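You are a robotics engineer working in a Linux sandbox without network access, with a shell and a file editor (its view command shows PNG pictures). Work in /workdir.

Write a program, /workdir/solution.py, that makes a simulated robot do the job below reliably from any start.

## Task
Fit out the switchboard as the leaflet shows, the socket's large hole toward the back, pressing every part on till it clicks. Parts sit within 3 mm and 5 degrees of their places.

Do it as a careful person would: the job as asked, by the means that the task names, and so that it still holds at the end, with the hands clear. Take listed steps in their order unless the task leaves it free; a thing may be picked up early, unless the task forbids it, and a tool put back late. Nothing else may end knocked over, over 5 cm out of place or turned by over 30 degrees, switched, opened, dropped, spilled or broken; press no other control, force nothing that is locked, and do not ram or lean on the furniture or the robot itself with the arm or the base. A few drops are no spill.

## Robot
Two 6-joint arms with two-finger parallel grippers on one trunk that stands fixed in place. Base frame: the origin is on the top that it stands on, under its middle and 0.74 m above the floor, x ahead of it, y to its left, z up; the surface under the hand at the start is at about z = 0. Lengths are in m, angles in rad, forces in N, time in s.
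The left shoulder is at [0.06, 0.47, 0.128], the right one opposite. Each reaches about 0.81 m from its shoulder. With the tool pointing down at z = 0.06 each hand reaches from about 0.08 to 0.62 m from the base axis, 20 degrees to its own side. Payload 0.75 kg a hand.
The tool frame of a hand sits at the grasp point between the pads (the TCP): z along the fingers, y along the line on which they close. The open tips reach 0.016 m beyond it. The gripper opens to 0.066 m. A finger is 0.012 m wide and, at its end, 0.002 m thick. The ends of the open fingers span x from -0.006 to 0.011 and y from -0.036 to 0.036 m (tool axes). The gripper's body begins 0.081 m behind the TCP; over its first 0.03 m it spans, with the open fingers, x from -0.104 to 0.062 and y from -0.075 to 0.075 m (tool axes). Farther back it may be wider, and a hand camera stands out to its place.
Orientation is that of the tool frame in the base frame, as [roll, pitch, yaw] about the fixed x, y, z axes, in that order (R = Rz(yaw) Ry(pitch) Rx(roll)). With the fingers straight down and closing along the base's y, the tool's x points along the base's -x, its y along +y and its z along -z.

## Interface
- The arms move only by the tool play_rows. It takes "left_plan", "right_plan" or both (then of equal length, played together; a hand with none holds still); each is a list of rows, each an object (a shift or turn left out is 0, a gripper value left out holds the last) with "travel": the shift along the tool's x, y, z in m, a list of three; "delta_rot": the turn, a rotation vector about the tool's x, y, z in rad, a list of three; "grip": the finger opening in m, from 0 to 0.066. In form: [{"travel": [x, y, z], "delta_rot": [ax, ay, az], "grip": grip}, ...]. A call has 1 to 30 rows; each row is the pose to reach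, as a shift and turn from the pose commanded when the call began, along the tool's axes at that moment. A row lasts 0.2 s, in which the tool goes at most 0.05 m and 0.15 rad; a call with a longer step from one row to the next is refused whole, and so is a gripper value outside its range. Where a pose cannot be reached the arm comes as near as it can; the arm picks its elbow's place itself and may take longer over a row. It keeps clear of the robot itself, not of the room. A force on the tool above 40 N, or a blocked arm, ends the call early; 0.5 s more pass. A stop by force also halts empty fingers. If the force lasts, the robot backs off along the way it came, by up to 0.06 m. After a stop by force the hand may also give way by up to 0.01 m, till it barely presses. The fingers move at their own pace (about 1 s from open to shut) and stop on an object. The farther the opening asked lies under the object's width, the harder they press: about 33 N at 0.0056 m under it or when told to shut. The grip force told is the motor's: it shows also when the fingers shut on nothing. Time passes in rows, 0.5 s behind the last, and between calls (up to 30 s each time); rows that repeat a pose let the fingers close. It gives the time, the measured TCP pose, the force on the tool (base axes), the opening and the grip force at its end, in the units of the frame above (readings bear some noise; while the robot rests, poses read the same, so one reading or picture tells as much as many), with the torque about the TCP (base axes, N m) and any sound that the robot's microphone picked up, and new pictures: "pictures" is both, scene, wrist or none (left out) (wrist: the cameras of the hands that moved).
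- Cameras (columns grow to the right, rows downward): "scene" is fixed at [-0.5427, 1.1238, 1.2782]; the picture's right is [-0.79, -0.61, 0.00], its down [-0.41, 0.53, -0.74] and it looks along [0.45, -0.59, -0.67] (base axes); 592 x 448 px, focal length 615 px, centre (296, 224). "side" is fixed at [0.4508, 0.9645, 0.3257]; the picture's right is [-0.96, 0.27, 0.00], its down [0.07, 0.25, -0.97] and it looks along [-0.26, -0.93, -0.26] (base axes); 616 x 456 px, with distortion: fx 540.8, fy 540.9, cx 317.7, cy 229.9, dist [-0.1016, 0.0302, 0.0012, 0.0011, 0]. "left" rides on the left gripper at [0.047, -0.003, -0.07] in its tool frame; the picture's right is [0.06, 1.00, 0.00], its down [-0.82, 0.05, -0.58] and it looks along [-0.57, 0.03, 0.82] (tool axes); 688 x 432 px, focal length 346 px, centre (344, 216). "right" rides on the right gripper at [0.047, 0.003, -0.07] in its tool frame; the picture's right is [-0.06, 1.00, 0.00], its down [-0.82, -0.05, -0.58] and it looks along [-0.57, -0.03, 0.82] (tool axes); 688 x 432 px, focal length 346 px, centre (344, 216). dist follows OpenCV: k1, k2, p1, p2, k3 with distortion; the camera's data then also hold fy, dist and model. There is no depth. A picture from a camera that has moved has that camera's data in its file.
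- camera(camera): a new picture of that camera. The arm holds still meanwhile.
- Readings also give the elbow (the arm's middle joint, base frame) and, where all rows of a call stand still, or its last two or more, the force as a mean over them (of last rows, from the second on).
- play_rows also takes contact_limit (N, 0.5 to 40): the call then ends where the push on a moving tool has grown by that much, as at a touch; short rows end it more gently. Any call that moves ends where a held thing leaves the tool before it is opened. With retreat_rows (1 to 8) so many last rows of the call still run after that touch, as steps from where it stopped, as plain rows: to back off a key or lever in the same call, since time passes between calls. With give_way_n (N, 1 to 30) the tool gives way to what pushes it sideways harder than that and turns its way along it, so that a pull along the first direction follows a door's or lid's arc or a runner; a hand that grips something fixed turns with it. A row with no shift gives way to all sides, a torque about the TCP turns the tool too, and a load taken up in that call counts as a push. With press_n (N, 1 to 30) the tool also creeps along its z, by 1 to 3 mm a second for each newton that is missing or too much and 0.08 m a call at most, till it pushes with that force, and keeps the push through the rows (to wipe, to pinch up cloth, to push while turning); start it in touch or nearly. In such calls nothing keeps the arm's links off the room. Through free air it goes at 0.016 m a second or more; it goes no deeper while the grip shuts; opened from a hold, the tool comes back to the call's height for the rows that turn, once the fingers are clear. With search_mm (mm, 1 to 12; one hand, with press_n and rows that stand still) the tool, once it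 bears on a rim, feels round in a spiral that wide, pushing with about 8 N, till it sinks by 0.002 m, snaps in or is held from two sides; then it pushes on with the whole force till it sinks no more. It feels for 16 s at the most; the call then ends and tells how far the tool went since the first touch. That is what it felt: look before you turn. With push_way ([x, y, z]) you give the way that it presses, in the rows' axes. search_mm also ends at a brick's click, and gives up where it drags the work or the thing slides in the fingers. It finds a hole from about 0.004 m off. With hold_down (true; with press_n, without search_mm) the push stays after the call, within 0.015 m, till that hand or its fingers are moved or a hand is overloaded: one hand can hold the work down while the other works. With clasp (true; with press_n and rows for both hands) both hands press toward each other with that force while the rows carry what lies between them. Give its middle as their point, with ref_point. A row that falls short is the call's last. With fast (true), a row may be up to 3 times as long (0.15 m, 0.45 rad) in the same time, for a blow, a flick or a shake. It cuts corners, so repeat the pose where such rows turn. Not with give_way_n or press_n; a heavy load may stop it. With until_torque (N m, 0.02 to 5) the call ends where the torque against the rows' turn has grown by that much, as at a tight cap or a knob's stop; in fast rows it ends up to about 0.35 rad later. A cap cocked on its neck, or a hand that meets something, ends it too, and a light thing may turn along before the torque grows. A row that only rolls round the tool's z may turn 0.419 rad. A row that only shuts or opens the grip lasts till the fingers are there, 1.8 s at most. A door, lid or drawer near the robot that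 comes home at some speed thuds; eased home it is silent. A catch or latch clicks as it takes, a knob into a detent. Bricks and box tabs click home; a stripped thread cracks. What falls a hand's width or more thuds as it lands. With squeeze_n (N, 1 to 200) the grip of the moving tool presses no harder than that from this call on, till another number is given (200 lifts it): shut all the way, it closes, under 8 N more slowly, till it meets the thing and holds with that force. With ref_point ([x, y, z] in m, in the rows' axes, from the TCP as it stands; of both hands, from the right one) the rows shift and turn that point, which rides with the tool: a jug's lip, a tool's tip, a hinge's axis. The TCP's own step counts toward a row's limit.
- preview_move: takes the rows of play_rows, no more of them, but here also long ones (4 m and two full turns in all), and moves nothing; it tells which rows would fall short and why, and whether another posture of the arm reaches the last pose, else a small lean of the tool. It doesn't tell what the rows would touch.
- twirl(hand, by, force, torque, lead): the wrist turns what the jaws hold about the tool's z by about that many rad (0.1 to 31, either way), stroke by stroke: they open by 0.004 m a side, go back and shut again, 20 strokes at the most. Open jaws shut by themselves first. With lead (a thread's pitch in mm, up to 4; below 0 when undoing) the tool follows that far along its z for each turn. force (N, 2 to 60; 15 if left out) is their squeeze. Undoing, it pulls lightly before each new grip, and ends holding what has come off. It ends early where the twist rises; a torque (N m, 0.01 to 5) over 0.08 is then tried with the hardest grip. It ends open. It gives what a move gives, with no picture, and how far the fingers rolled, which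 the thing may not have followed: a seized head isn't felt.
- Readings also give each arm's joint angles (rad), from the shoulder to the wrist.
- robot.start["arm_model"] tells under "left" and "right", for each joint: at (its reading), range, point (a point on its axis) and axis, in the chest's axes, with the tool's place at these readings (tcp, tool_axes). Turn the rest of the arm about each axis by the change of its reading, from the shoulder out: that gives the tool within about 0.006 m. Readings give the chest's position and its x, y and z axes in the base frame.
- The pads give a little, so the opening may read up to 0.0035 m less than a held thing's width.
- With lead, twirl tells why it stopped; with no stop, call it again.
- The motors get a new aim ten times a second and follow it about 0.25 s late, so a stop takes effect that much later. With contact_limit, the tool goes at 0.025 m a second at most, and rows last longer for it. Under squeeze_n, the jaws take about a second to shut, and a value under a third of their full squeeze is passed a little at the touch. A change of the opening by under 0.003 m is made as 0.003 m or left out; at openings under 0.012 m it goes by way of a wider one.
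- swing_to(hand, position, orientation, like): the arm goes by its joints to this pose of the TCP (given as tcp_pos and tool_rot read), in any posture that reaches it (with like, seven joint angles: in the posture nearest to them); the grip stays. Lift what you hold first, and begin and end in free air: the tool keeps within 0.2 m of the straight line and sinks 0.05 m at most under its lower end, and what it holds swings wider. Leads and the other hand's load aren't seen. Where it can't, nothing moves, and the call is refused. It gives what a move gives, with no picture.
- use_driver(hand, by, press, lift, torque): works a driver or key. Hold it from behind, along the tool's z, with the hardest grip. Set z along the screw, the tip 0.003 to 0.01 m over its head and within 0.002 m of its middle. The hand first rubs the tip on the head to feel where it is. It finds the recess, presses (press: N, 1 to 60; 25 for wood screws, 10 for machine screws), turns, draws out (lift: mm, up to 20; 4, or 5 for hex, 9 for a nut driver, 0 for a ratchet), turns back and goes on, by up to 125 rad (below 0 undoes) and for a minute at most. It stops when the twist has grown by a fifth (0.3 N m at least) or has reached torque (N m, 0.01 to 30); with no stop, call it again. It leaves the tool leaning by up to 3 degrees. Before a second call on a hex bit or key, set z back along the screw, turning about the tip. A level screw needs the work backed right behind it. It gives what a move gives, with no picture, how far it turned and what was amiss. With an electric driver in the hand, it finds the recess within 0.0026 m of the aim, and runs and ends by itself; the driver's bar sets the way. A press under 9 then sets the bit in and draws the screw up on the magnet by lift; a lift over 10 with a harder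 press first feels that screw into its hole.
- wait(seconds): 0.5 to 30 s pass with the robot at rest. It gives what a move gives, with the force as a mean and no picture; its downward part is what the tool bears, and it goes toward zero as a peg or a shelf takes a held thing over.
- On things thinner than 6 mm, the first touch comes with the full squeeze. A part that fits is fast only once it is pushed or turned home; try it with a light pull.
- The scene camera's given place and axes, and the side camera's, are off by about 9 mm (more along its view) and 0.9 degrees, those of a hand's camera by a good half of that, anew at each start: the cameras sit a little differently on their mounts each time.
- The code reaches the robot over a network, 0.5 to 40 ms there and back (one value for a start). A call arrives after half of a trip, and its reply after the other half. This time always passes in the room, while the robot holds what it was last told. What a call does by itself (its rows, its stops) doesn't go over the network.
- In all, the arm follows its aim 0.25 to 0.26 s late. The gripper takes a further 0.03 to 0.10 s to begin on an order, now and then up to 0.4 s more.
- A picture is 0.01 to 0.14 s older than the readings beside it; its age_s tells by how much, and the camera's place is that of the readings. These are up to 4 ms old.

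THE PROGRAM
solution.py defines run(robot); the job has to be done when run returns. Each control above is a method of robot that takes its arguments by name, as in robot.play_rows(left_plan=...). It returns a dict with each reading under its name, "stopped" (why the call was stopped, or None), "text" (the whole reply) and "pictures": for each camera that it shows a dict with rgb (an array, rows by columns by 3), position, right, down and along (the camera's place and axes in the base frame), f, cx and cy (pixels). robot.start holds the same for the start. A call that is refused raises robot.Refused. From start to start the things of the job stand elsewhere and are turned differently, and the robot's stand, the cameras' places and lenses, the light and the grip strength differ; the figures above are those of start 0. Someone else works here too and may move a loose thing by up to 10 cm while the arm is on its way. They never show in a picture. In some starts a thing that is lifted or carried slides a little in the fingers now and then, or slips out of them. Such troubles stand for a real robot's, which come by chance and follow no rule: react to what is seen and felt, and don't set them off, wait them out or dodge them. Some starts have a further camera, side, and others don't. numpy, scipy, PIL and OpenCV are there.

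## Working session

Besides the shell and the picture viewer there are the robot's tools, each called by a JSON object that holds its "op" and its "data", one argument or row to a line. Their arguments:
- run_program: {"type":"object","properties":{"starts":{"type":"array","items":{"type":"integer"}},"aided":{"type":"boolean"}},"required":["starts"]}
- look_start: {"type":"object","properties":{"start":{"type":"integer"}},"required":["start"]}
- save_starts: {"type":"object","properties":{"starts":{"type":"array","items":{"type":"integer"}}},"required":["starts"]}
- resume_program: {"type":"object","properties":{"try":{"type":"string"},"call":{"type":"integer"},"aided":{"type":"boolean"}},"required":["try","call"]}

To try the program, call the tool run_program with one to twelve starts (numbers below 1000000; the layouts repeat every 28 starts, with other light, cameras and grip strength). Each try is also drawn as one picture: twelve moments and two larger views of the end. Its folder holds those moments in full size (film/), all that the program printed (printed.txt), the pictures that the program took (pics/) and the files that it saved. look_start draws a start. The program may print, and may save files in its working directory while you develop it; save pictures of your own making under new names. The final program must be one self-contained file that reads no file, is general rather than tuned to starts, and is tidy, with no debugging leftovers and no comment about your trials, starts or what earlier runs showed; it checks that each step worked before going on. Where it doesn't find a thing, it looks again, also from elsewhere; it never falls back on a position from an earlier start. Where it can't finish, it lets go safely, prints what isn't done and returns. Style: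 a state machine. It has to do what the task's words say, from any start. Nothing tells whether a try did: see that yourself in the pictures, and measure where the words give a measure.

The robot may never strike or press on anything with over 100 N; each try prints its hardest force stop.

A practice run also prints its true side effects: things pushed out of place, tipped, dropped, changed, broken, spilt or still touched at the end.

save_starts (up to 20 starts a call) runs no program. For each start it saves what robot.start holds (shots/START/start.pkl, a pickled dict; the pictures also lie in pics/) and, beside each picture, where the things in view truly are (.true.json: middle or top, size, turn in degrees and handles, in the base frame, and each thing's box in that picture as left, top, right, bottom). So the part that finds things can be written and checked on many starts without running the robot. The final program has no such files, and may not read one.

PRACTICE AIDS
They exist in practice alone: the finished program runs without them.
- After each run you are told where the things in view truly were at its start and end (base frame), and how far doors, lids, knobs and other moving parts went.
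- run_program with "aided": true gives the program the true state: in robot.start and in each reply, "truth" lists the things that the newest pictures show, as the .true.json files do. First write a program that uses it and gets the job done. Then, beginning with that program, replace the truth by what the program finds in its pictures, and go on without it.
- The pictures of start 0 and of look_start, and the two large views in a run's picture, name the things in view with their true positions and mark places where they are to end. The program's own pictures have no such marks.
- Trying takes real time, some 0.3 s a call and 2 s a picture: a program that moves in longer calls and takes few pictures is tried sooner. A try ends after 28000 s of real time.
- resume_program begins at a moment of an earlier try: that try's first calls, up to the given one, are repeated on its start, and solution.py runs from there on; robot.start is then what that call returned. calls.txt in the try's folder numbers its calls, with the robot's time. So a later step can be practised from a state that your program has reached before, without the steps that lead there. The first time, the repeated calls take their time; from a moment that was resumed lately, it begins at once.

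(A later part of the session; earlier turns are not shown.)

```bash
cd /workdir; ls; ls runs | tail -30; wc -l dev/src/*
```

```text
dev
pics
runs
shots
show.py
show2.py
solution.py
start0
030_start1008
030_start1009
030_start1010
030_start1011
030_start1012
030_start1013
030_start1014
030_start1015
030_start1016
030_start1017
031_start1018
031_start1019
031_start1020
031_start1021
031_start1022
031_start1023
031_start1024
031_start1025
031_start1026
031_start1041
037_start1018
037_start1020
037_start200
037_start205
037_start211
037_start221
037_start249
037_start261
037_start277
037_start279
  101 dev/src/10_geom.py
  100 dev/src/20_shape.py
   62 dev/src/25_parts.py
  280 dev/src/30_view.py
  217 dev/src/35_search.py
  120 dev/src/40_model.py
  207 dev/src/50_arm.py
  157 dev/src/60_bench.py
  135 dev/src/70_plan.py
  610 dev/src/80_job.py
 1989 total
```

```bash
cd /workdir; tail -150 runs/037_start261/notes.txt | cut -c1-220
```

```text
[665] == PRESS 12 frame left t=1083 wall=1295
[666]    push 0 [-0.1  0.5  4.2 -0.3 -0.2  0.3] [ 1.2 -4.6 14.3]
[667]    push 4 [-0.1  0.5  4.2 -0.3 -0.2  0.3] [-1.3  2.9 13.5]
[668]    push 8 [-0.1  0.5  4.1 -0.4 -0.4  0.2] [ 1.  -3.2 19.7]
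[670]    hold [ 0.   0.  -0.3 -0.  -3.4 -0. ] 0.90 | true frame [ 2.9 -0.3  0. ] t4 y89
[670]    box [-0.   0.2  0.6  0.1  0.5 -0.1] 0.79
[670]    unclicked [ 0.1  0.4  5.2 -3.9 -0.3  0.3]
[671] == INSERT 12 frame left t=1090 wall=1307
[673]    hold [-0.1  0.1  0.2 -0.  -0.1  0. ] 0.92 | true frame [3.3 0.2 0.3] t0 y89
[673]    box [-0.  -0.4  0.3 -0.1 -0.2  0. ] 0.70
[675]    near [-1.1 -0.1]
[676]    peck [-0.8 -0.4] [-0.5  0.1  8.2] from [-0.5  1.9 12.2  0.5  0.2  0.2] [  3.7 -10.9   2. ]
[677] == INSERT 12 frame left t=1097 wall=1315
[677] TROUBLE the frame does not enter
[677] == RECOVER 12 frame left t=1097 wall=1315
[679] == CARRY 12 frame left t=1100 wall=1317
[680]    hold [-0.3  0.1 -0.1  0.  -0.2 -0. ] 0.88 | true frame [3.2 0.  0.4] t1 y89
[680] == SET_DOWN 12 frame left t=0 wall=1321
[682]    hold [ 0.3  0.  -0.   0.  -0.2  0.1] 0.89 | true frame [4.1 0.2 1.3] t0 y120
[684]    put down [-0.1 -0.3 -0.6 -0.1  0.1  0. ] [0.1 0.4 9.9]
[688] == INSPECT 12 frame left t=1118 wall=1335
[691]    examine frame t0 318666 0.88;
[691]    close frame [249.6 210.5  10.2] tilt 0 share 0.39 met 0.88 | true frame [ 4.4 -0.5  0.8] t0 y120
[691] == PLAN 12 frame left t=0 wall=1339
[691]    plan cost 2.9 (here 0.6, direct 2.9)
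[692] == PICK 12 frame left t=1122 wall=1340
[694]    second look [ 0.4  0.  -0.4 -0.4 -0.3 -0. ] 0.77
[697]    at grasp [ 0.5  0.6 -1.4  0.1  0.1 -0.1] 66.0
[698]    width 56.9 58.0
[699] == CARRY 12 frame left t=1132 wall=1347
[700]    hold [-0.9  0.1 -0.3 -0.3  0.1 -0. ] 0.89 | true frame [ 3.7 -0.3  0.5] t0 y120
[700] == ALIGN 12 frame left t=0 wall=1349
[703]    hold [-0.2  0.1  0.  -0.2  0.  -0.1] 0.84 | true frame [3.  0.3 0.3] t1 y89
[703]    box [ 0.2 -0.1  0.1 -0.2  0.1  0. ] 0.76
[703] == INSERT 12 frame left t=0 wall=1361
[705]    hold [-0.1  0.1 -0.  -0.2  0.1 -0.1] 0.91 | true frame [2.6 0.6 0.7] t0 y89
[705]    box [-0.2 -0.5 -0.3 -0.4  0.   0.2] 0.69
[707]    near [-0.7  1.3]
[710]    near [-0.6 -0.1]
[711]    peck [-0.5 -0.3] [ 0.5 -0.2  5.8] from [-0.3  1.2 10.5  0.3  0.2 -0.1] [-0.6  2.1  3.8]
[711] == PRESS 12 frame left t=1151 wall=1381
[712]    push 0 [-0.2 -1.1  2.7 -0.1 -0.2 -0.4] [-1.9  2.9  4.5]
[713]    push 0 [-0.2 -1.2  2.3 -0.1 -0.2 -0.4] [-2.4  4.2  5.7]
[714]    push 4 [-0.2 -1.3  1.9 -0.  -0.2 -0.6] [0.5 0.  9.7]
[715]    push 8 [-0.2 -1.3  1.7 -0.  -0.2 -0.6] [-0.1  1.6 13.2]
[716]    push 12 [-0.3 -1.   0.4 -0.3 -0.  -0.4] [ 0.5 -2.3 18. ]
[717]    push 16 [-0.3 -1.   0.3 -0.3 -0.1 -0.4] [-1.4  2.7 18.6]
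[718]    heard snap
[718]    push 20 [-0.2 -0.7 -0.5 -0.3 -0.  -0.3] [-1.3  3.  20.1]
[722] == VERIFY 12 frame left t=1162 wall=1405
[724]    box [ 0.1  0.2  0.2 -0.2 -0.1 -0.2] 0.89
[724]    seated [ 0.1  0.   0.2 -0.2 -0.3 -0.1] 0.97 | true frame [ 2.8 -1.   0.3] t0 y89
[724] == CHOOSE 12 frame left t=0 wall=1406
[724] == SURVEY 13 frame left t=0 wall=1406
[759]    sheet [420.  85.] 4.000000000000001 0.46302083
[759]    loose frame(333,-77 t39 0.36)
[759] == CHOOSE 13 frame right t=0 wall=1490
[759] == INSPECT 13 frame right t=0 wall=1490
[762]    examine frame t43 296614 0.95;
[762]    close frame [334.9 -79.7  21.9] tilt 43 share 0.31 met 0.95 | true frame [ 3.1 -0.3  1.1] t43 y-94
[762] == PLAN 13 frame right t=0 wall=1500
[762] TROUBLE no grip on the frame leads to its place
[762] == RECOVER 13 frame right t=0 wall=1501
[764] == CHOOSE 13 frame right t=1245 wall=1507
[764] == INSPECT 13 frame right t=1245 wall=1507
[767]    examine frame t0 50810 0.50; frame t25 56631 0.46; frame t29 176544 0.72; frame t43 320443 0.94;
[767]    close frame [334.2 -79.3  21.9] tilt 43 share 0.36 met 0.94 | true frame [ 3.8 -0.7  1.1] t43 y-94
[767] == PLAN 13 frame right t=0 wall=1515
[767] TROUBLE no grip on the frame leads to its place
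[767] == RECOVER 13 frame right t=0 wall=1516
[769] == CHOOSE 13 frame right t=1255 wall=1522
[769] == INSPECT 13 frame right t=1255 wall=1522
[772]    examine frame t43 407955 0.94;
[772]    close frame [335.  -79.8  22.2] tilt 43 share 0.48 met 0.94 | true frame [ 3.  -0.2  0.8] t43 y-94
[772] == PLAN 13 frame right t=0 wall=1530
[772] TROUBLE no grip on the frame leads to its place
[772] == RECOVER 13 frame right t=0 wall=1531
[774] == CHOOSE 13 frame right t=1265 wall=1536
[774] == INSPECT 13 frame right t=1265 wall=1536
[777]    examine frame t43 163065 0.94;
[777]    close frame [334.3 -80.1  21.6] tilt 43 share 0.25 met 0.94 | true frame [3.7 0.1 1.4] t43 y-94
[777] == PLAN 13 frame right t=0 wall=1542
[777] TROUBLE no grip on the frame leads to its place
[777] == RECOVER 13 frame right t=0 wall=1543
[779] == CHOOSE 13 frame right t=1274 wall=1547
[779] == SURVEY 13 frame right t=1274 wall=1547
[815]    sheet [425.  80.] 4.000000000000001 0.4632281
[815]    loose frame(333,-77 t39 0.48)
[815] == CHOOSE 13 frame left t=0 wall=1637
[815] == INSPECT 13 frame left t=0 wall=1637
[819]    examine frame t43 197278 0.95;
[819]    close frame [334.7 -79.7  21.8] tilt 43 share 0.25 met 0.95 | true frame [ 3.3 -0.3  1.2] t43 y-94
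[819] == PLAN 13 frame right t=0 wall=1654
[819] TROUBLE no grip on the frame leads to its place
[819] == RECOVER 13 frame right t=0 wall=1655
[821] == CHOOSE 13 frame right t=1365 wall=1660
[821] == INSPECT 13 frame right t=1365 wall=1660
[824]    examine frame t0 87623 0.51; frame t16 237720 0.79; frame t43 325396 0.93;
[824]    close frame [333.9 -79.3  22.1] tilt 43 share 0.37 met 0.93 | true frame [ 4.1 -0.7  0.9] t43 y-94
[824] == PLAN 13 frame right t=0 wall=1667
[824] TROUBLE no grip on the frame leads to its place
[824] == RECOVER 13 frame right t=0 wall=1669
[826] == CHOOSE 13 frame right t=1375 wall=1675
[826] == INSPECT 13 frame right t=1375 wall=1675
[829]    examine frame t0 34940 0.63; frame t10 32302 0.66; frame t43 454867 0.94;
[829]    close frame [335.  -79.4  22.1] tilt 43 share 0.60 met 0.94 | true frame [ 3.  -0.6  0.9] t43 y-94
[829] == PLAN 13 frame right t=0 wall=1684
[829] TROUBLE no grip on the frame leads to its place
[829] == RECOVER 13 frame right t=0 wall=1685
[831] == CHOOSE 13 frame right t=1387 wall=1690
[831] == INSPECT 13 frame right t=1387 wall=1690
[834]    examine frame t25 29473 0.46; frame t27 38223 0.46; frame t0 48221 0.57; frame t43 357131 0.96;
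[834]    close frame [334.4 -79.6  21.7] tilt 43 share 0.37 met 0.96 | true frame [ 3.6 -0.4  1.3] t43 y-94
[834] == PLAN 13 frame right t=0 wall=1697
[834] TROUBLE no grip on the frame leads to its place
[834] == RECOVER 13 frame right t=0 wall=1698
[836] == CHOOSE 13 frame right t=1396 wall=1703
[836] == SURVEY 13 frame right t=1396 wall=1703
[872]    sheet [420.  85.] 4.000000000000001 0.45190084
[872]    loose frame(333,-78 t39 0.45)
[872] == CHOOSE 13 frame left t=0 wall=1792
[872] == INSPECT 13 frame left t=0 wall=1792
[877]    examine frame t43 144187 0.94;
[877]    close frame [334.2 -79.7  21. ] tilt 43 share 0.23 met 0.94 | true frame [ 3.8 -0.3  2. ] t43 y-94
[877] == PLAN 13 frame right t=0 wall=1812
[877] TROUBLE no grip on the frame leads to its place
[877] == RECOVER 13 frame right t=0 wall=1814
[879] == CHOOSE 13 frame right t=1492 wall=1818
[879] == INSPECT 13 frame right t=1492 wall=1818
[882]    examine frame t43 285079 0.95;
[882]    close frame [333.9 -79.7  21.6] tilt 43 share 0.34 met 0.95 | true frame [ 4.1 -0.3  1.4] t43 y-94
[882] == PLAN 13 frame right t=0 wall=1823
[882] TROUBLE no grip on the frame leads to its place
[882] == RECOVER 13 frame right t=0 wall=1825
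[884] == CHOOSE 13 frame right t=1501 wall=1829
[884] == INSPECT 13 frame right t=1501 wall=1829
[888]    examine frame t43 403389 0.96;
[888]    close frame [334.9 -80.3  22.3] tilt 43 share 0.46 met 0.96 | true frame [3.1 0.3 0.7] t43 y-94
[888] == PLAN 13 frame right t=0 wall=1840
[888] TROUBLE no grip on the frame leads to its place
[888] == RECOVER 13 frame right t=0 wall=1842
[890] == CHOOSE 13 frame right t=1515 wall=1847
[890] == INSPECT 13 frame right t=1515 wall=1847
[893]    examine frame t43 245897 0.94;
[893]    close frame [334.1 -80.1  21.5] tilt 43 share 0.29 met 0.94 | true frame [3.9 0.1 1.5] t43 y-94
[893] == PLAN 13 frame right t=0 wall=1853
[893] TROUBLE no grip on the frame leads to its place
[893] == RECOVER 13 frame right t=0 wall=1854
[895] == CHOOSE 13 frame right t=1524 wall=1858
[895] == FINISH 13 frame right t=1524 wall=1858
```

```bash
cd /workdir/dev; cat src/80_job.py
```

```text
# ---------------------------------------------------------------- the job

class State(Enum):
    CALIBRATE = auto()   # learn the hand cameras' mounts and the joints' errors; find the box
    SURVEY = auto()      # find the leaflet and the loose parts
    SEARCH = auto()      # look for one that has been moved or has fallen
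    SEARCH_BOX = auto()  # and on the box, if it may have fallen there
    CHOOSE = auto()      # take up the leaflet's next step, with a part for it
    INSPECT = auto()     # look at that part from near by
    PLAN = auto()        # choose the hand and the grip
    PICK = auto()        # grip it and lift it
    CARRY = auto()       # see how it sits in the fingers and decide where it goes
    SET_DOWN = auto()    # put it on the table for a better grip
    ALIGN = auto()       # hold it over its seat and see where the box is
    INSERT = auto()      # lower it till it has entered
    PRESS = auto()       # push till it clicks, and let go
    TAMP = auto()        # if it is in but hasn't clicked: push on it with the fingertips
    VERIFY = auto()      # see that it sits
    RECOVER = auto()     # after trouble: put down what is held and get clear
    FINISH = auto()      # take the hands away and report


# Each hand's views of the box (distance, and yaw and pitch in degrees), and the points of its half of the table.
BOX_VIEWS = ((280, 0, 10), (260, 60, 20), (220, 30, 35), (200, 0, 0), (180, -90, 0), (200, -150, 10))
SURVEY_POINTS = ((110, 40), (170, 180), (260, 190), (390, 130), (390, 390), (270, 410), (170, 330), (80, 270))
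# Heights of a part over its seat: where it meets what takes it, where it seems to have entered, where it surely has.
ENTRY = {'knob': (8.4, 5.5, 3), 'carrier': (8, 7.2, 6.5), 'frame': (10, 6.8, 3)}
MODULE_ENTRY = (15, 12, 6.5)
BESIDE_ANOTHER = (1, 2, 3, 4, 6, 7, 8, 9)   # the steps whose module has a neighbour on its left
LOOK_ALIKES = ({'switch', 'bell'}, {'base', 'neon'})   # when they lie with the face turned away
MAX_PUSH = 31         # N
MAX_SETBACKS = 24     # for one step


class Fitter:
    """The state machine: each state is a method that gives the next state, or raises Trouble."""

    def __init__(self, robot):
        self.robot = robot
        self.arms = [Arm(robot, name) for name in ('left', 'right')]
        self.bench = Bench([arm.shoulder for arm in self.arms])
        self.random = np.random.default_rng(0)
        self.arm = self.arms[0]     # the one at work
        self.calibrated = False
        self.step = 0
        self.setbacks = self.surveys = self.pecks = self.tamps = 0
        self.shunned = []           # grips that have failed
        self.part = self.planner = self.grasp = self.goal = None
        self.trail = None           # where a part was last before it went missing
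        self.hold = None            # the held part's pose in the tool frame
        self.width = 0.0            # the opening at which the fingers stopped on it
        self.picked_at = None       # and where the tool was then
        self.may_seat = True        # out of the present grip
        self.aside = None           # how far the next try at the seat aims off its middle
        self.tamping = None         # the tool's pose with the fingertips on the seated part

    def run(self, state=State.CALIBRATE):
        while state:
            checkpoint(self, state)  # dev
            try:
                state = getattr(self, state.name.lower())()
            except (Trouble, self.robot.Refused) as trouble:
                print(f'step {self.step + 1}: {trouble}')
                log('TROUBLE', trouble)  # dev
                self.setbacks += 1
                if self.part and state in (State.INSPECT, State.PLAN, State.PICK):
                    self.part.failures += 1
                state = State.RECOVER
            if state and self.setbacks > MAX_SETBACKS:
                state = State.FINISH

    # ------------------------------------------------------------ moving about

    def body(self):
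        """The points of the hand at work and of what it holds."""
        points = hand_points(round(self.arm.opening))
        if self.hold is None:
            return points
        corners = SHAPES[self.part.kind].corners
        load = carry(self.hold, lattice(corners.min(0), corners.max(0), 20))
        return np.vstack([points, np.c_[load, np.full(len(load), 4)]])

    def travel(self, goal, grip=None):
        """Takes the hand to a pose, drawing it in and up on the way as far as needed to keep clear."""
        arm, obstacles, points = self.arm, self.bench.obstacles(), self.body()
        start, end = arm.q, arm.joints(goal)
        wanted = min(20, *(obstacles.clearance(arm.tool_at(q), points) - 2 for q in (start, end)))
        best, least = None, min(0, wanted) - 1e-3
        for first, second in sorted(itertools.product((0, 0.2, 0.5, 1), repeat=2), key=sum):
            stops = [start, arm.drawn_in(start, first), arm.drawn_in(end, second), end]
            path = [q for a, b in zip(stops, stops[1:]) if (a != b).any() for q in arm.route(a, b)] or [end]
            if min(map(arm.room, path)) > min(0, arm.room(start), arm.room(end)) - 0.03:
                clear = min(obstacles.clearance(arm.tool_at(q), points) for q in path)
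                if clear > least:
                    best, least = path, clear
                if clear >= wanted:
                    break
        if best is None:
            raise Trouble(f'the {arm.name} hand finds no clear way')
        arm.follow(best, grip)

    def park(self):
        arm = self.arm
        self.travel(pose(arm.shoulder + (280, -40 * arm.side, 110), down(0)), None if self.hold is not None else WIDE)

    def use(self, arm):
        if arm is not self.arm:
            self.park()
            self.arm = arm
        arm.reset_aim()

    def look_at(self, point, distance, yaw, pitch=10 * DEG):
        """A view of a point; after setbacks, from a little elsewhere each time."""
        arm, obstacles, points = self.arm, self.bench.obstacles(), self.body()
        change = self.random.normal(size=2) * np.clip(self.setbacks - 2, 0, 3) * (8 * DEG, 3 * DEG)
        for T in arm.viewpoints(point, distance, yaw + change[0], pitch + change[1]):
            if obstacles.clearance(T, points) > 12:
                self.travel(T, None if self.hold is not None else WIDE)
                return self.view()
        raise Trouble(f'the {arm.name} camera cannot be brought there')

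    def view(self):
        view = self.arm.view()
        if self.hold is None and self.calibrated:
            self.bench.map_ground(view)
        return view

    def nearest_arm(self, point):
        return min(self.arms, key=lambda arm: apart(arm.shoulder, point))

    # ------------------------------------------------------------ getting to know the scene

    def calibrate(self):
        bench, sightings = self.bench, []
        for arm in self.arms:
            self.arm = arm
            arm.reset_aim()
            self.park()
            pictures = [arm.picture()]
            self.travel(pose((260, 250 * arm.side, 240), down(-20 * DEG * arm.side, 15 * DEG)))
            pictures.append(arm.picture())
            arm.cast = colour_cast(pictures)
            arm.mount, met = find_mount(pictures, [arm.opening], arm.mount, arm.cast)
            log('   mount', arm.mount[:3, 3], met)  # dev
            if met < 0.6 - 0.03 * self.setbacks:
                raise Trouble(f'the {arm.name} camera does not see the fingers')
            self.park()
        for number, arm in enumerate(self.arms):
            self.use(arm)
            for distance, yaw, pitch in BOX_VIEWS:
                box = find_box(self.look_at(bench.box[:3, 3], distance, yaw * DEG * arm.side, pitch * DEG),
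                               bench.level_box, bench.board)
                if box is not None:
                    bench.box = box
                    sightings.append((number, arm.q, inv(arm.tool) @ box))
                log('   box', None if box is None else box[:3, 3])  # dev
            if sum(k == number for k, _, _ in sightings) < 4:
                raise Trouble(f'the {arm.name} camera does not find the box')
        errors, worst = find_joint_errors([arm.shoulder for arm in self.arms], sightings)
        log('   errors', errors * 1e3, worst)  # dev
        if worst > 3 + self.setbacks:
            raise Trouble('the views of the box do not agree')
        for arm, found in zip(self.arms, errors):
            arm.errors = found
        bench.box = self.arm.tool_at(sightings[-1][1]) @ sightings[-1][2]
        self.calibrated = True
        return State.SURVEY

    def survey(self):
        """Each further survey starts afresh and looks from other places."""
        bench, views = self.bench, []
        for arm in sorted(self.arms, key=lambda arm: arm is not self.arm):
            self.use(arm)
            for x, y in SURVEY_POINTS:
                shift = self.random.uniform(-1, 1, 3) * (self.surveys > 0)
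                point = np.array([x, y * arm.side, 0]) + shift * (35, 35, 0)
                views.append(self.look_at(point, 260, arm.bearing(point) * 0.5 + shift[2] * 50 * DEG, 18 * DEG))
        bench.find_sheet()
        bench.loose = []
        bench.take_stock([bench.masked(view) for view in views])
        log('   loose', *['%s(%d,%d t%d %.2f)' % (p.kind, *p.middle[:2], tilt(p.T) / DEG, p.share) for p in bench.loose])  # dev
        self.surveys += 1
        return State.SEARCH_BOX if bench.lacks(LEAFLET[self.step][0]) else State.CHOOSE

    def search(self):
        """Looks from three sides round the place where a part was last."""
        bench, point = self.bench, self.trail * (1, 1, 0)
        self.trail = None
        self.use(self.nearest_arm(point))
        views = [self.look_at(point, 240, self.arm.bearing(point) + yaw * DEG, 15 * DEG) for yaw in (0, 100, -100)]
        known, kind = bench.loose, LEAFLET[self.step][0]
        bench.take_stock([bench.masked(view) for view in views], point, 170)
        log('   loose', *['%s(%d,%d t%d %.2f)' % (p.kind, *p.middle[:2], tilt(p.T) / DEG, p.share) for p in bench.loose])  # dev
        found = any(part.kind == kind and not any(same_thing(part, other) for other in known) for part in bench.loose)
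        return State.SEARCH_BOX if kind in bench.fallen and not found else State.CHOOSE

    def search_box(self):
        bench, kind, fits = self.bench, LEAFLET[self.step][0], []
        for yaw in (0, 60, -60):
            middle = bench.level_box[:3, 3]
            view = self.look_at(middle, 200, self.arm.bearing(middle) + yaw * DEG)
            if not self.check_box(view):
                view = self.refind_box()
            points = carry(bench.level_box, lattice((-70, -45, 0), (70, 45, 0), 50))
            fits += [(merit, part) for merit, part in find_strays(bench.box_as_ground(view), kind, points)
                     if part.met + part.share > 1.15 and bench.on_box(part.middle) and bench.is_possible(part)]
            log('   strays', *['(%d,%d,%d t%d %.2f %.2f %d)' % (*p.middle, tilt(p.T) / DEG, p.share, p.met, m) for m, p in sorted(fits, key=lambda f: -f[0])[:4]], fits and truth(max(fits, key=lambda f: f[0])[1]))  # dev
        if fits:
            bench.loose.append(max(fits, key=lambda fit: fit[0])[1])
        return State.CHOOSE

    def may_be_next(self, part):
        kinds = {part.kind, LEAFLET[self.step][0]}
        return len(kinds) == 1 or kinds in LOOK_ALIKES and tilt(part.T) > 45 * DEG

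    def choose(self):
        """Of like parts the left one goes to the left seat, so that each hand works on its own side."""
        bench = self.bench
        if not bench.missing:
            return State.FINISH
        self.step = len(bench.done)
        kind = LEAFLET[self.step][0]
        seats = sorted((step for step in range(self.step, len(LEAFLET)) if LEAFLET[step][0] == kind),
                       key=lambda step: tuple(LEAFLET[step][1][:2, 3]))
        parts = [part for part in bench.loose if part.kind == kind and part.failures < 4]
        if parts:
            best = sorted(parts, key=lambda part: -part.share - part.met)[:len(seats)]
            own = sorted(best, key=lambda part: -part.middle[1])[min(seats.index(self.step), len(best) - 1)]
            self.part = min(parts, key=lambda one: (one.failures // 2, not bench.on_box(one.middle), one is not own))
            return State.INSPECT
        surplus = [part for part in bench.loose if part.failures < 4
                   and sum(other.kind == part.kind for other in bench.loose) > bench.missing.count(part.kind)]
        for part in sorted(surplus, key=lambda part: (not self.may_be_next(part), -part.score)):
            if self.may_be_next(part) or not part.met:
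                self.part = part
                return State.INSPECT
        print(f'step {self.step + 1}: no {kind} is in sight')
        if self.setbacks >= 4:
            bench.fallen.add(kind)
        self.setbacks += 4
        return State.SURVEY

    def look_closely(self, seen):
        """Gives what a near view shows where this part was seen; None if there is nothing.
        After a failure with the part, the view is from another side."""
        bench, point, yaw = self.bench, seen.middle, (0, 70, -70)[seen.failures % 3] * DEG
        self.use(self.nearest_arm(point))
        view = self.look_at(point, 200 if seen.kind == 'frame' else 160, self.arm.bearing(point) + yaw)
        bench.loose.remove(seen)
        if bench.on_box(point):
            view, floor, ways = bench.box_as_ground(view), BOX_HEIGHT, ways_to_lie([seen.kind], [seen.kind])
        else:
            view, floor = bench.masked(view), 3
            ways = [way for way in bench.ways if (way[0] == 'frame') == (seen.kind == 'frame')]
        part = examine(view, np.r_[point[:2], floor], ways, seen, bench.is_possible)
        if part is None or part.met < 0.65 - 0.01 * self.setbacks:
            log('   nothing', part and (part.kind, part.met))  # dev
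            return None
        part.failures = seen.failures
        log('   close', part.kind, part.middle, 'tilt %.0f share %.2f met %.2f' % (tilt(part.T) / DEG, part.share, part.met), truth(part))  # dev
        view.cover_shape(SHAPES[part.kind], part.T)
        bench.take_stock([bench.masked(view)], part.middle, 100)
        bench.loose = [other for other in bench.loose if not same_thing(part, other)] + [part]
        return part

    def square_up(self, part):
        """The regulator's face is nearly square: which way its body lies shows only from the side."""
        poses, votes = (part.T, spun(part.T, np.pi / 2)), 0
        for yaw in (-45, 45, 0):
            side = np.round((self.arm.bearing(part.middle) + yaw * DEG - heading(part.T)) / (np.pi / 2)) * np.pi / 2
            view = self.look_at(part.middle, 150, heading(part.T) + side + (yaw == 0) * np.pi / 4, -25 * DEG)
            same, other = (max(fit[0] for fit in edge_fits(SHAPES[part.kind], T, [view], (2, 2, 2, 0.3, 0.3, 2), 8))
< truncated lines 273-288 >
...lf.part.kind == 'regulator':
            self.square_up(self.part)
        return State.PLAN

    def plan(self):
        self.planner = Planner(self.bench, self.arms, self.part, self.step, self.shunned)
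        arm, self.grasp = self.planner.first_grip()
        self.use(arm)
        return State.PICK

    # ------------------------------------------------------------ handling a part

    def opening_at(self, tool, width):
        """The opening that leaves the fingers the most room between the part and its neighbours."""
        obstacles = self.bench.obstacles(but=self.part)
        return max((min(width + spare, WIDE) for spare in (14, 11, 8, 6)), key=lambda opening: min(
            obstacles.clearance(moved(tool, Z * 3), hand_points(opening)), (opening - width) / 2, 5,
            *(60 * self.arm.room_at(self.arm.above(tool, height), opening) for height in (0, 25))))

    def pick(self):
        arm, part, grasp, shape = self.arm, self.part, self.grasp, SHAPES[self.part.kind]
        self.shunned.append((arm.name, part.T @ grasp.T))
        tool = part.T @ grasp.T
        cramped = min(arm.room_at(arm.above(tool, height), WIDE) for height in (25, 45)) < 0.08
        if cramped:
            arm.grip(grasp.width + 6)
        self.travel(arm.above(tool, 45), None if cramped else WIDE)
        tip, spin = 0.5 if tilt(part.T) < 1.5 * DEG else 3, 0.1 if part.kind == 'knob' else 3
        T, met = fit_edges(shape, part.T, [self.view()], (3, 3, 2, tip, tip, spin))
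        log('   second look', gap(part.T, T) * UNITS, '%.2f' % met)  # dev
        if met < max(0.6 - 0.02 * self.setbacks, 0.4) or not self.bench.is_possible(Sighting(part.kind, T, 0, 0)):
            raise Trouble(f'the {part.kind} does not lie as it seemed to')
        turned, part.T, tool = np.linalg.norm(gap(part.T, T)[3:]), T, T @ grasp.T
        if turned > 9 * DEG and self.setbacks < 8:
            self.setbacks += 1
            self.shunned.pop()
            return State.PLAN
        opening = self.opening_at(tool, grasp.width)
        arm.go(arm.above(tool, 25), grip=opening)
        arm.go(arm.above(tool, 16), within=2.5, pace=6)
        arm.go(tool, within=1.8, pace=6)
        log('   at grasp', gap(tool, arm.tool) * UNITS, opening)  # dev
        if abs(gap(tool, arm.tool)[2]) > 4:
            raise Trouble(f'the fingers do not get down beside the {part.kind}')
        self.hold = clamped(inv(arm.tool) @ T, grasp)
        arm.grip(0)
        self.width, self.picked_at = arm.opening, arm.tool
        log('   width', self.width, grasp.width)  # dev
        if not -5 < arm.opening - grasp.width < 2:
            self.hold = None
            arm.grip(opening)
            raise Trouble(f'the fingers did not close on the {part.kind} as they should')
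        self.bench.loose.remove(part)
        arm.rise(50, pace=10)
        self.shunned.pop()
        self.may_seat = True
        return State.CARRY

    def check_grip(self):
        if self.arm.opening < self.width - 5:
            raise Trouble(f'the {self.part.kind} has left the fingers')

    def check_hold(self, doubt=1.5):
        """Sees again how the part sits in the fingers. Gives the view."""
        self.check_grip()
        view, tool = self.view(), self.arm.tool
        view.screens = [(self.bench.board, self.bench.box)]
        T, met = find_held(view, SHAPES[self.part.kind], tool @ self.hold, tool[:3, :3], doubt)
        view.screens = []
        log('   hold', gap(self.hold, inv(tool) @ T) * UNITS, '%.2f' % met, truth(Sighting(self.part.kind, T, 0, 0)))  # dev
        if met < 0.5 or askew(gap(tool @ self.hold, T), tool[:3, :3]):
            self.may_seat = False
        self.hold = clamped(inv(tool) @ T, self.grasp) if self.may_seat else inv(tool) @ T
        return view

    def carry(self):
        part, view = self.part, self.check_hold(4)
        if self.may_seat and self.hold[2, 2] < -0.8:
            part.kind, turned = recognise(view, part.kind, self.arm.tool @ self.hold)
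            self.may_seat = part.kind == LEAFLET[self.step][0] and not turned
            if not self.may_seat: log('   RECOGNISED', part.kind, turned)  # dev
        T = inv(self.hold)
        grasp = Grasp(T, self.grasp.width, 0, seating_cost(part.kind, T))
        self.goal, is_seat = self.planner.destination(self.arm, grasp, self.may_seat)
        if self.goal is None:
            self.goal, part.failures = self.picked_at @ self.hold, part.failures + 1
        else:
            part.failures = 0
        return State.ALIGN if is_seat else State.SET_DOWN

    def set_down(self):
        arm = self.arm
        self.setbacks += 1
        self.shunned.append((arm.name, self.goal @ inv(self.hold)))
        self.travel(arm.above(self.goal @ inv(self.hold), 45))
        self.check_hold()
        tool = self.goal @ inv(self.hold)
        arm.go(arm.above(tool, 8))
        arm.go(moved(tool, -Z * 2), pace=3)
        self.shunned.pop()
        self.check_grip()
        self.part.T, self.part.met = arm.tool @ self.hold, 0.0
        log('   put down', gap(self.goal, self.part.T) * UNITS, arm.force)  # dev
        self.bench.loose.append(self.part)
        arm.relax()
        self.let_go()
        return State.INSPECT

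    def let_go(self):
        arm = self.arm
        self.hold = None
        arm.grip(self.width + 11)
        arm.go(arm.above(arm.tool, 20), pace=7)
        arm.rise(30)

    # ------------------------------------------------------------ seating it

    @property
    def entry(self):
        return ENTRY.get(self.part.kind, MODULE_ENTRY)

    @property
    def seat(self):
        """The part's seat, turned the way that was chosen."""
        seat = pose(carry(self.bench.box, LEAFLET[self.step][1][:3, 3]), self.bench.level_box[:3, :3])
        return min((spun(seat, angle) for angle in turns_alike(self.part.kind)),
                   key=lambda T: np.linalg.norm(gap(T, self.goal)[3:]))

    def over_seat(self, height, aside=(0, 0), lean=0.0):
        """The tool's pose with the part that high over its seat; a lean tips it to the right about its foot."""
        axes = self.bench.level_box[:3, :3]
        shift = axes @ (aside[0] + self.entry[0] * lean, aside[1], height)
        return moved(self.seat, shift, axes[:, 1] * lean) @ inv(self.hold)

    @property
    def offset(self):
        """The held part's place, counted from its seat in the box's axes."""
        return gap(self.seat, self.arm.tool @ self.hold)[:3] @ self.bench.level_box[:3, :3]

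    def check_box(self, view):
        """Refines the box's pose; tells whether the view shows it about where it was."""
        bench = self.bench
        if self.hold is not None:
            view.cover_shape(SHAPES[self.part.kind], self.arm.tool @ self.hold)
        box, met = fit_edges(bench.board, bench.level_box, [view], (3, 3, 1, 0.4, 0.4, 1.5))
        log('   box', gap(bench.level_box, box) * UNITS, '%.2f' % met)  # dev
        if met > 0.6:
            bench.box = box
        return met > 0.6

    def refind_box(self):
        """Looks for the box from higher up; gives the view that shows it."""
        bench = self.bench
        self.setbacks += 1
        self.arm.rise(50)
        for distance, yaw in ((260, 0), (300, 60), (300, -60)):
            point = bench.level_box[:3, 3]
            view = self.look_at(point, distance, self.arm.bearing(point) + yaw * DEG)
            if self.hold is not None:
                view.cover_shape(SHAPES[self.part.kind], self.arm.tool @ self.hold)
            box = find_box(view, bench.level_box, bench.board)
            if box is not None:
                bench.box = box
                if self.hold is not None:
                    self.planner = Planner(bench, self.arms, self.part, self.step, self.shunned)
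                return view
        raise Trouble('the box is not in sight')

    def sight_seat(self):
        """Looks at the held part and the box; tells whether the seating can go on."""
        if not self.check_box(self.check_hold()):
            self.refind_box()
            return False
        return self.may_seat and np.isfinite(seating_cost(self.part.kind, inv(self.hold), 6 * DEG))

    def align(self):
        arm = self.arm
        self.travel(self.over_seat(self.entry[0] + 35))
        arm.reset_aim()
        self.pecks = self.tamps = 0
        self.aside = 0.6 * unit((arm.shoulder - self.seat[:3, 3]) @ self.bench.level_box[:3, :2])   # it drifts outward
        arm.clicked = False
        return State.INSERT if self.sight_seat() else State.CARRY

    def insert(self):
        """One try. The joints stick, so that no two end alike; each aims away from where the last one missed."""
        arm, (meets, entered, _) = self.arm, self.entry
        lean = 1.5 * DEG * (self.step in BESIDE_ANOTHER)
        self.pecks += 1
        if self.pecks > 9:
            raise Trouble(f'the {self.part.kind} does not enter')
        for approach in range(3):
            arm.go(self.over_seat(meets + 14, self.aside, lean), pace=8)
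            if not approach and not self.sight_seat():
                arm.rise(20)
                return State.CARRY
            arm.go(self.over_seat(meets + 9, self.aside, lean), pace=3)
            arm.go(self.over_seat(meets + 4, self.aside, lean), pace=3)
            log('   near', self.offset[:2] - self.aside - (meets * lean, 0))  # dev
            if self.offset[2] > meets + 15:
                self.setbacks += 5
                raise Trouble(f'something is in the way of the {self.part.kind}')
            if apart(self.offset - X * meets * lean, self.aside) < 1.1:
                break
        before = gap(self.seat, arm.tool @ self.hold) * UNITS  # dev
        arm.go(self.over_seat(meets - 5, self.aside, lean), pace=2)
        log('   peck', self.aside, self.offset, 'from', before, arm.force)  # dev
        if arm.clicked or self.offset[2] < entered and (not lean or self.edge_past()):
            return State.PRESS
        away = np.clip(-0.35 * (self.offset - X * meets * lean)[:2], -0.5, 0.5)
        self.aside = np.clip(self.aside + away + self.random.normal(size=2) * 0.15, -2, 2)
        arm.go(moved(arm.tool, Z * 8), pace=4)
        return State.INSERT

    def edge_past(self):
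        """The faceplates lie so close that one has to lean away from its neighbour to get down beside it;
        but leaning too far, it jams in its pocket."""
        arm = self.arm
        for again, (aside, lean) in enumerate(((0.3, 1.5), (0.9, 3), (-0.4, 0), (1.5, 4.5), (0, -1))):
            if again:
                arm.go(self.over_seat(12, (aside, 0), lean * DEG), pace=3)
            arm.go(self.over_seat(3.5, (aside, 0), lean * DEG), pace=2)
            log('   edge', again, self.offset, arm.force)  # dev
            if self.offset[2] < 7:
                arm.go(self.over_seat(3), pace=2)
                return True
        return False

    def push_home(self, home):
        """Pushes the tool down toward a pose, harder whenever it doesn't get on, till the part clicks.
        A part that stays high is not forced."""
        arm, force = self.arm, 0
        while not arm.clicked and force < MAX_PUSH and arm.force[2] < MAX_PUSH:
            height = arm.tool[2, 3] - home[2, 3]
            if force > 8 and height > self.entry[2]:
                break
            arm.bear_down(pose((*arm.tool[:2, 3], home[2, 3] + max(height - 4, 0)), home[:3, :3]), force)
            log('   push', force, gap(home, arm.tool) * UNITS, arm.force)  # dev
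            if arm.tool[2, 3] - home[2, 3] > height - 1.5:
                force += 4
        arm.relax()

    def press(self):
        arm = self.arm
        with suppress(Trouble):   # a stop by force: the look that follows tells what to do
            self.push_home(self.over_seat(0))
        if not arm.clicked:
            self.check_box(self.check_hold())
            log('   unclicked', gap(self.seat, arm.tool @ self.hold) * UNITS)  # dev
            if self.offset[2] > self.entry[2] or tilt(arm.tool @ self.hold) > 8 * DEG:
                arm.go(moved(arm.tool, Z * 12), pace=3)
                return State.INSERT
        tips = carry(inv(self.hold), hand_points(round(self.width))[:, :3])[:, 2].min()
        self.tamping = moved(self.over_seat(0), Z * (face_piece(self.part.kind)[1][2] - tips))
        self.let_go()
        return State.VERIFY if arm.clicked else State.TAMP

    def tamp(self):
        arm = self.arm
        self.tamps += 1
        arm.go(moved(self.tamping, Z * 18), grip=self.width - 5)
        arm.go(moved(self.tamping, Z * 10), within=1.5, pace=3)
        arm.go(moved(self.tamping, Z * 2), pace=2)
        self.push_home(self.tamping)
        arm.rise(50)
        return State.VERIFY

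    def verify(self):
        bench, kind = self.bench, self.part.kind
        self.arm.grip(WIDE)
        view, others = self.view(), bench.board
        bench.done.append(self.step)
        if not self.check_box(view):
            view = self.refind_box()
        view.screens = [(others, bench.box)]
        T, met = fit_edges(SHAPES[kind], self.seat, [view], (1, 1, 3, 1, 1, 1))
        log('   seated', gap(self.seat, T) * UNITS, '%.2f' % met, truth(Sighting(kind, self.seat, 0, 0)))  # dev
        if met < 0.4 or not self.arm.clicked and self.tamps < 3:
            bench.done.pop()
            if met < 0.4:
                self.trail = self.seat[:3, 3]
                bench.fallen.add(kind)
                raise Trouble(f'the {kind} is not in its seat')
            return State.TAMP
        if not self.arm.clicked:
            print(f'step {self.step + 1}: the {kind} is in its seat, but was not heard to click')
        self.part, self.setbacks, self.shunned = None, 0, []
        return State.CHOOSE

    # ------------------------------------------------------------ trouble, and the end

    def recover(self):
        arm, place = self.arm, self.arm.tool[:3, 3]
        arm.rise(50, pace=8)
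        arm.reset_aim()
        if not self.calibrated:
            return State.CALIBRATE
        if self.hold is not None:
            if arm.opening > self.width - 5:
                self.may_seat = False
                return State.CARRY
            self.hold, self.trail = None, place
            self.bench.fallen.add(self.part.kind)
            log('   LOST at', place)  # dev
        return State.CHOOSE if self.trail is None else State.SEARCH

    def put_back(self):
        if self.hold is not None and self.arm.opening > self.width - 5:
            self.goal = self.picked_at @ self.hold
            self.set_down()

    def finish(self):
        for action in (lambda: self.arm.rise(50), self.arm.reset_aim, self.put_back, self.park):
            try:
                action()
            except (Trouble, self.robot.Refused) as trouble:
                print(f'at the end: {trouble}')
        missing = self.bench.missing
        print('not done: ' + ', '.join(missing) if missing else 'the switchboard is fitted out')


def run(robot):
    Fitter(robot).run()
```

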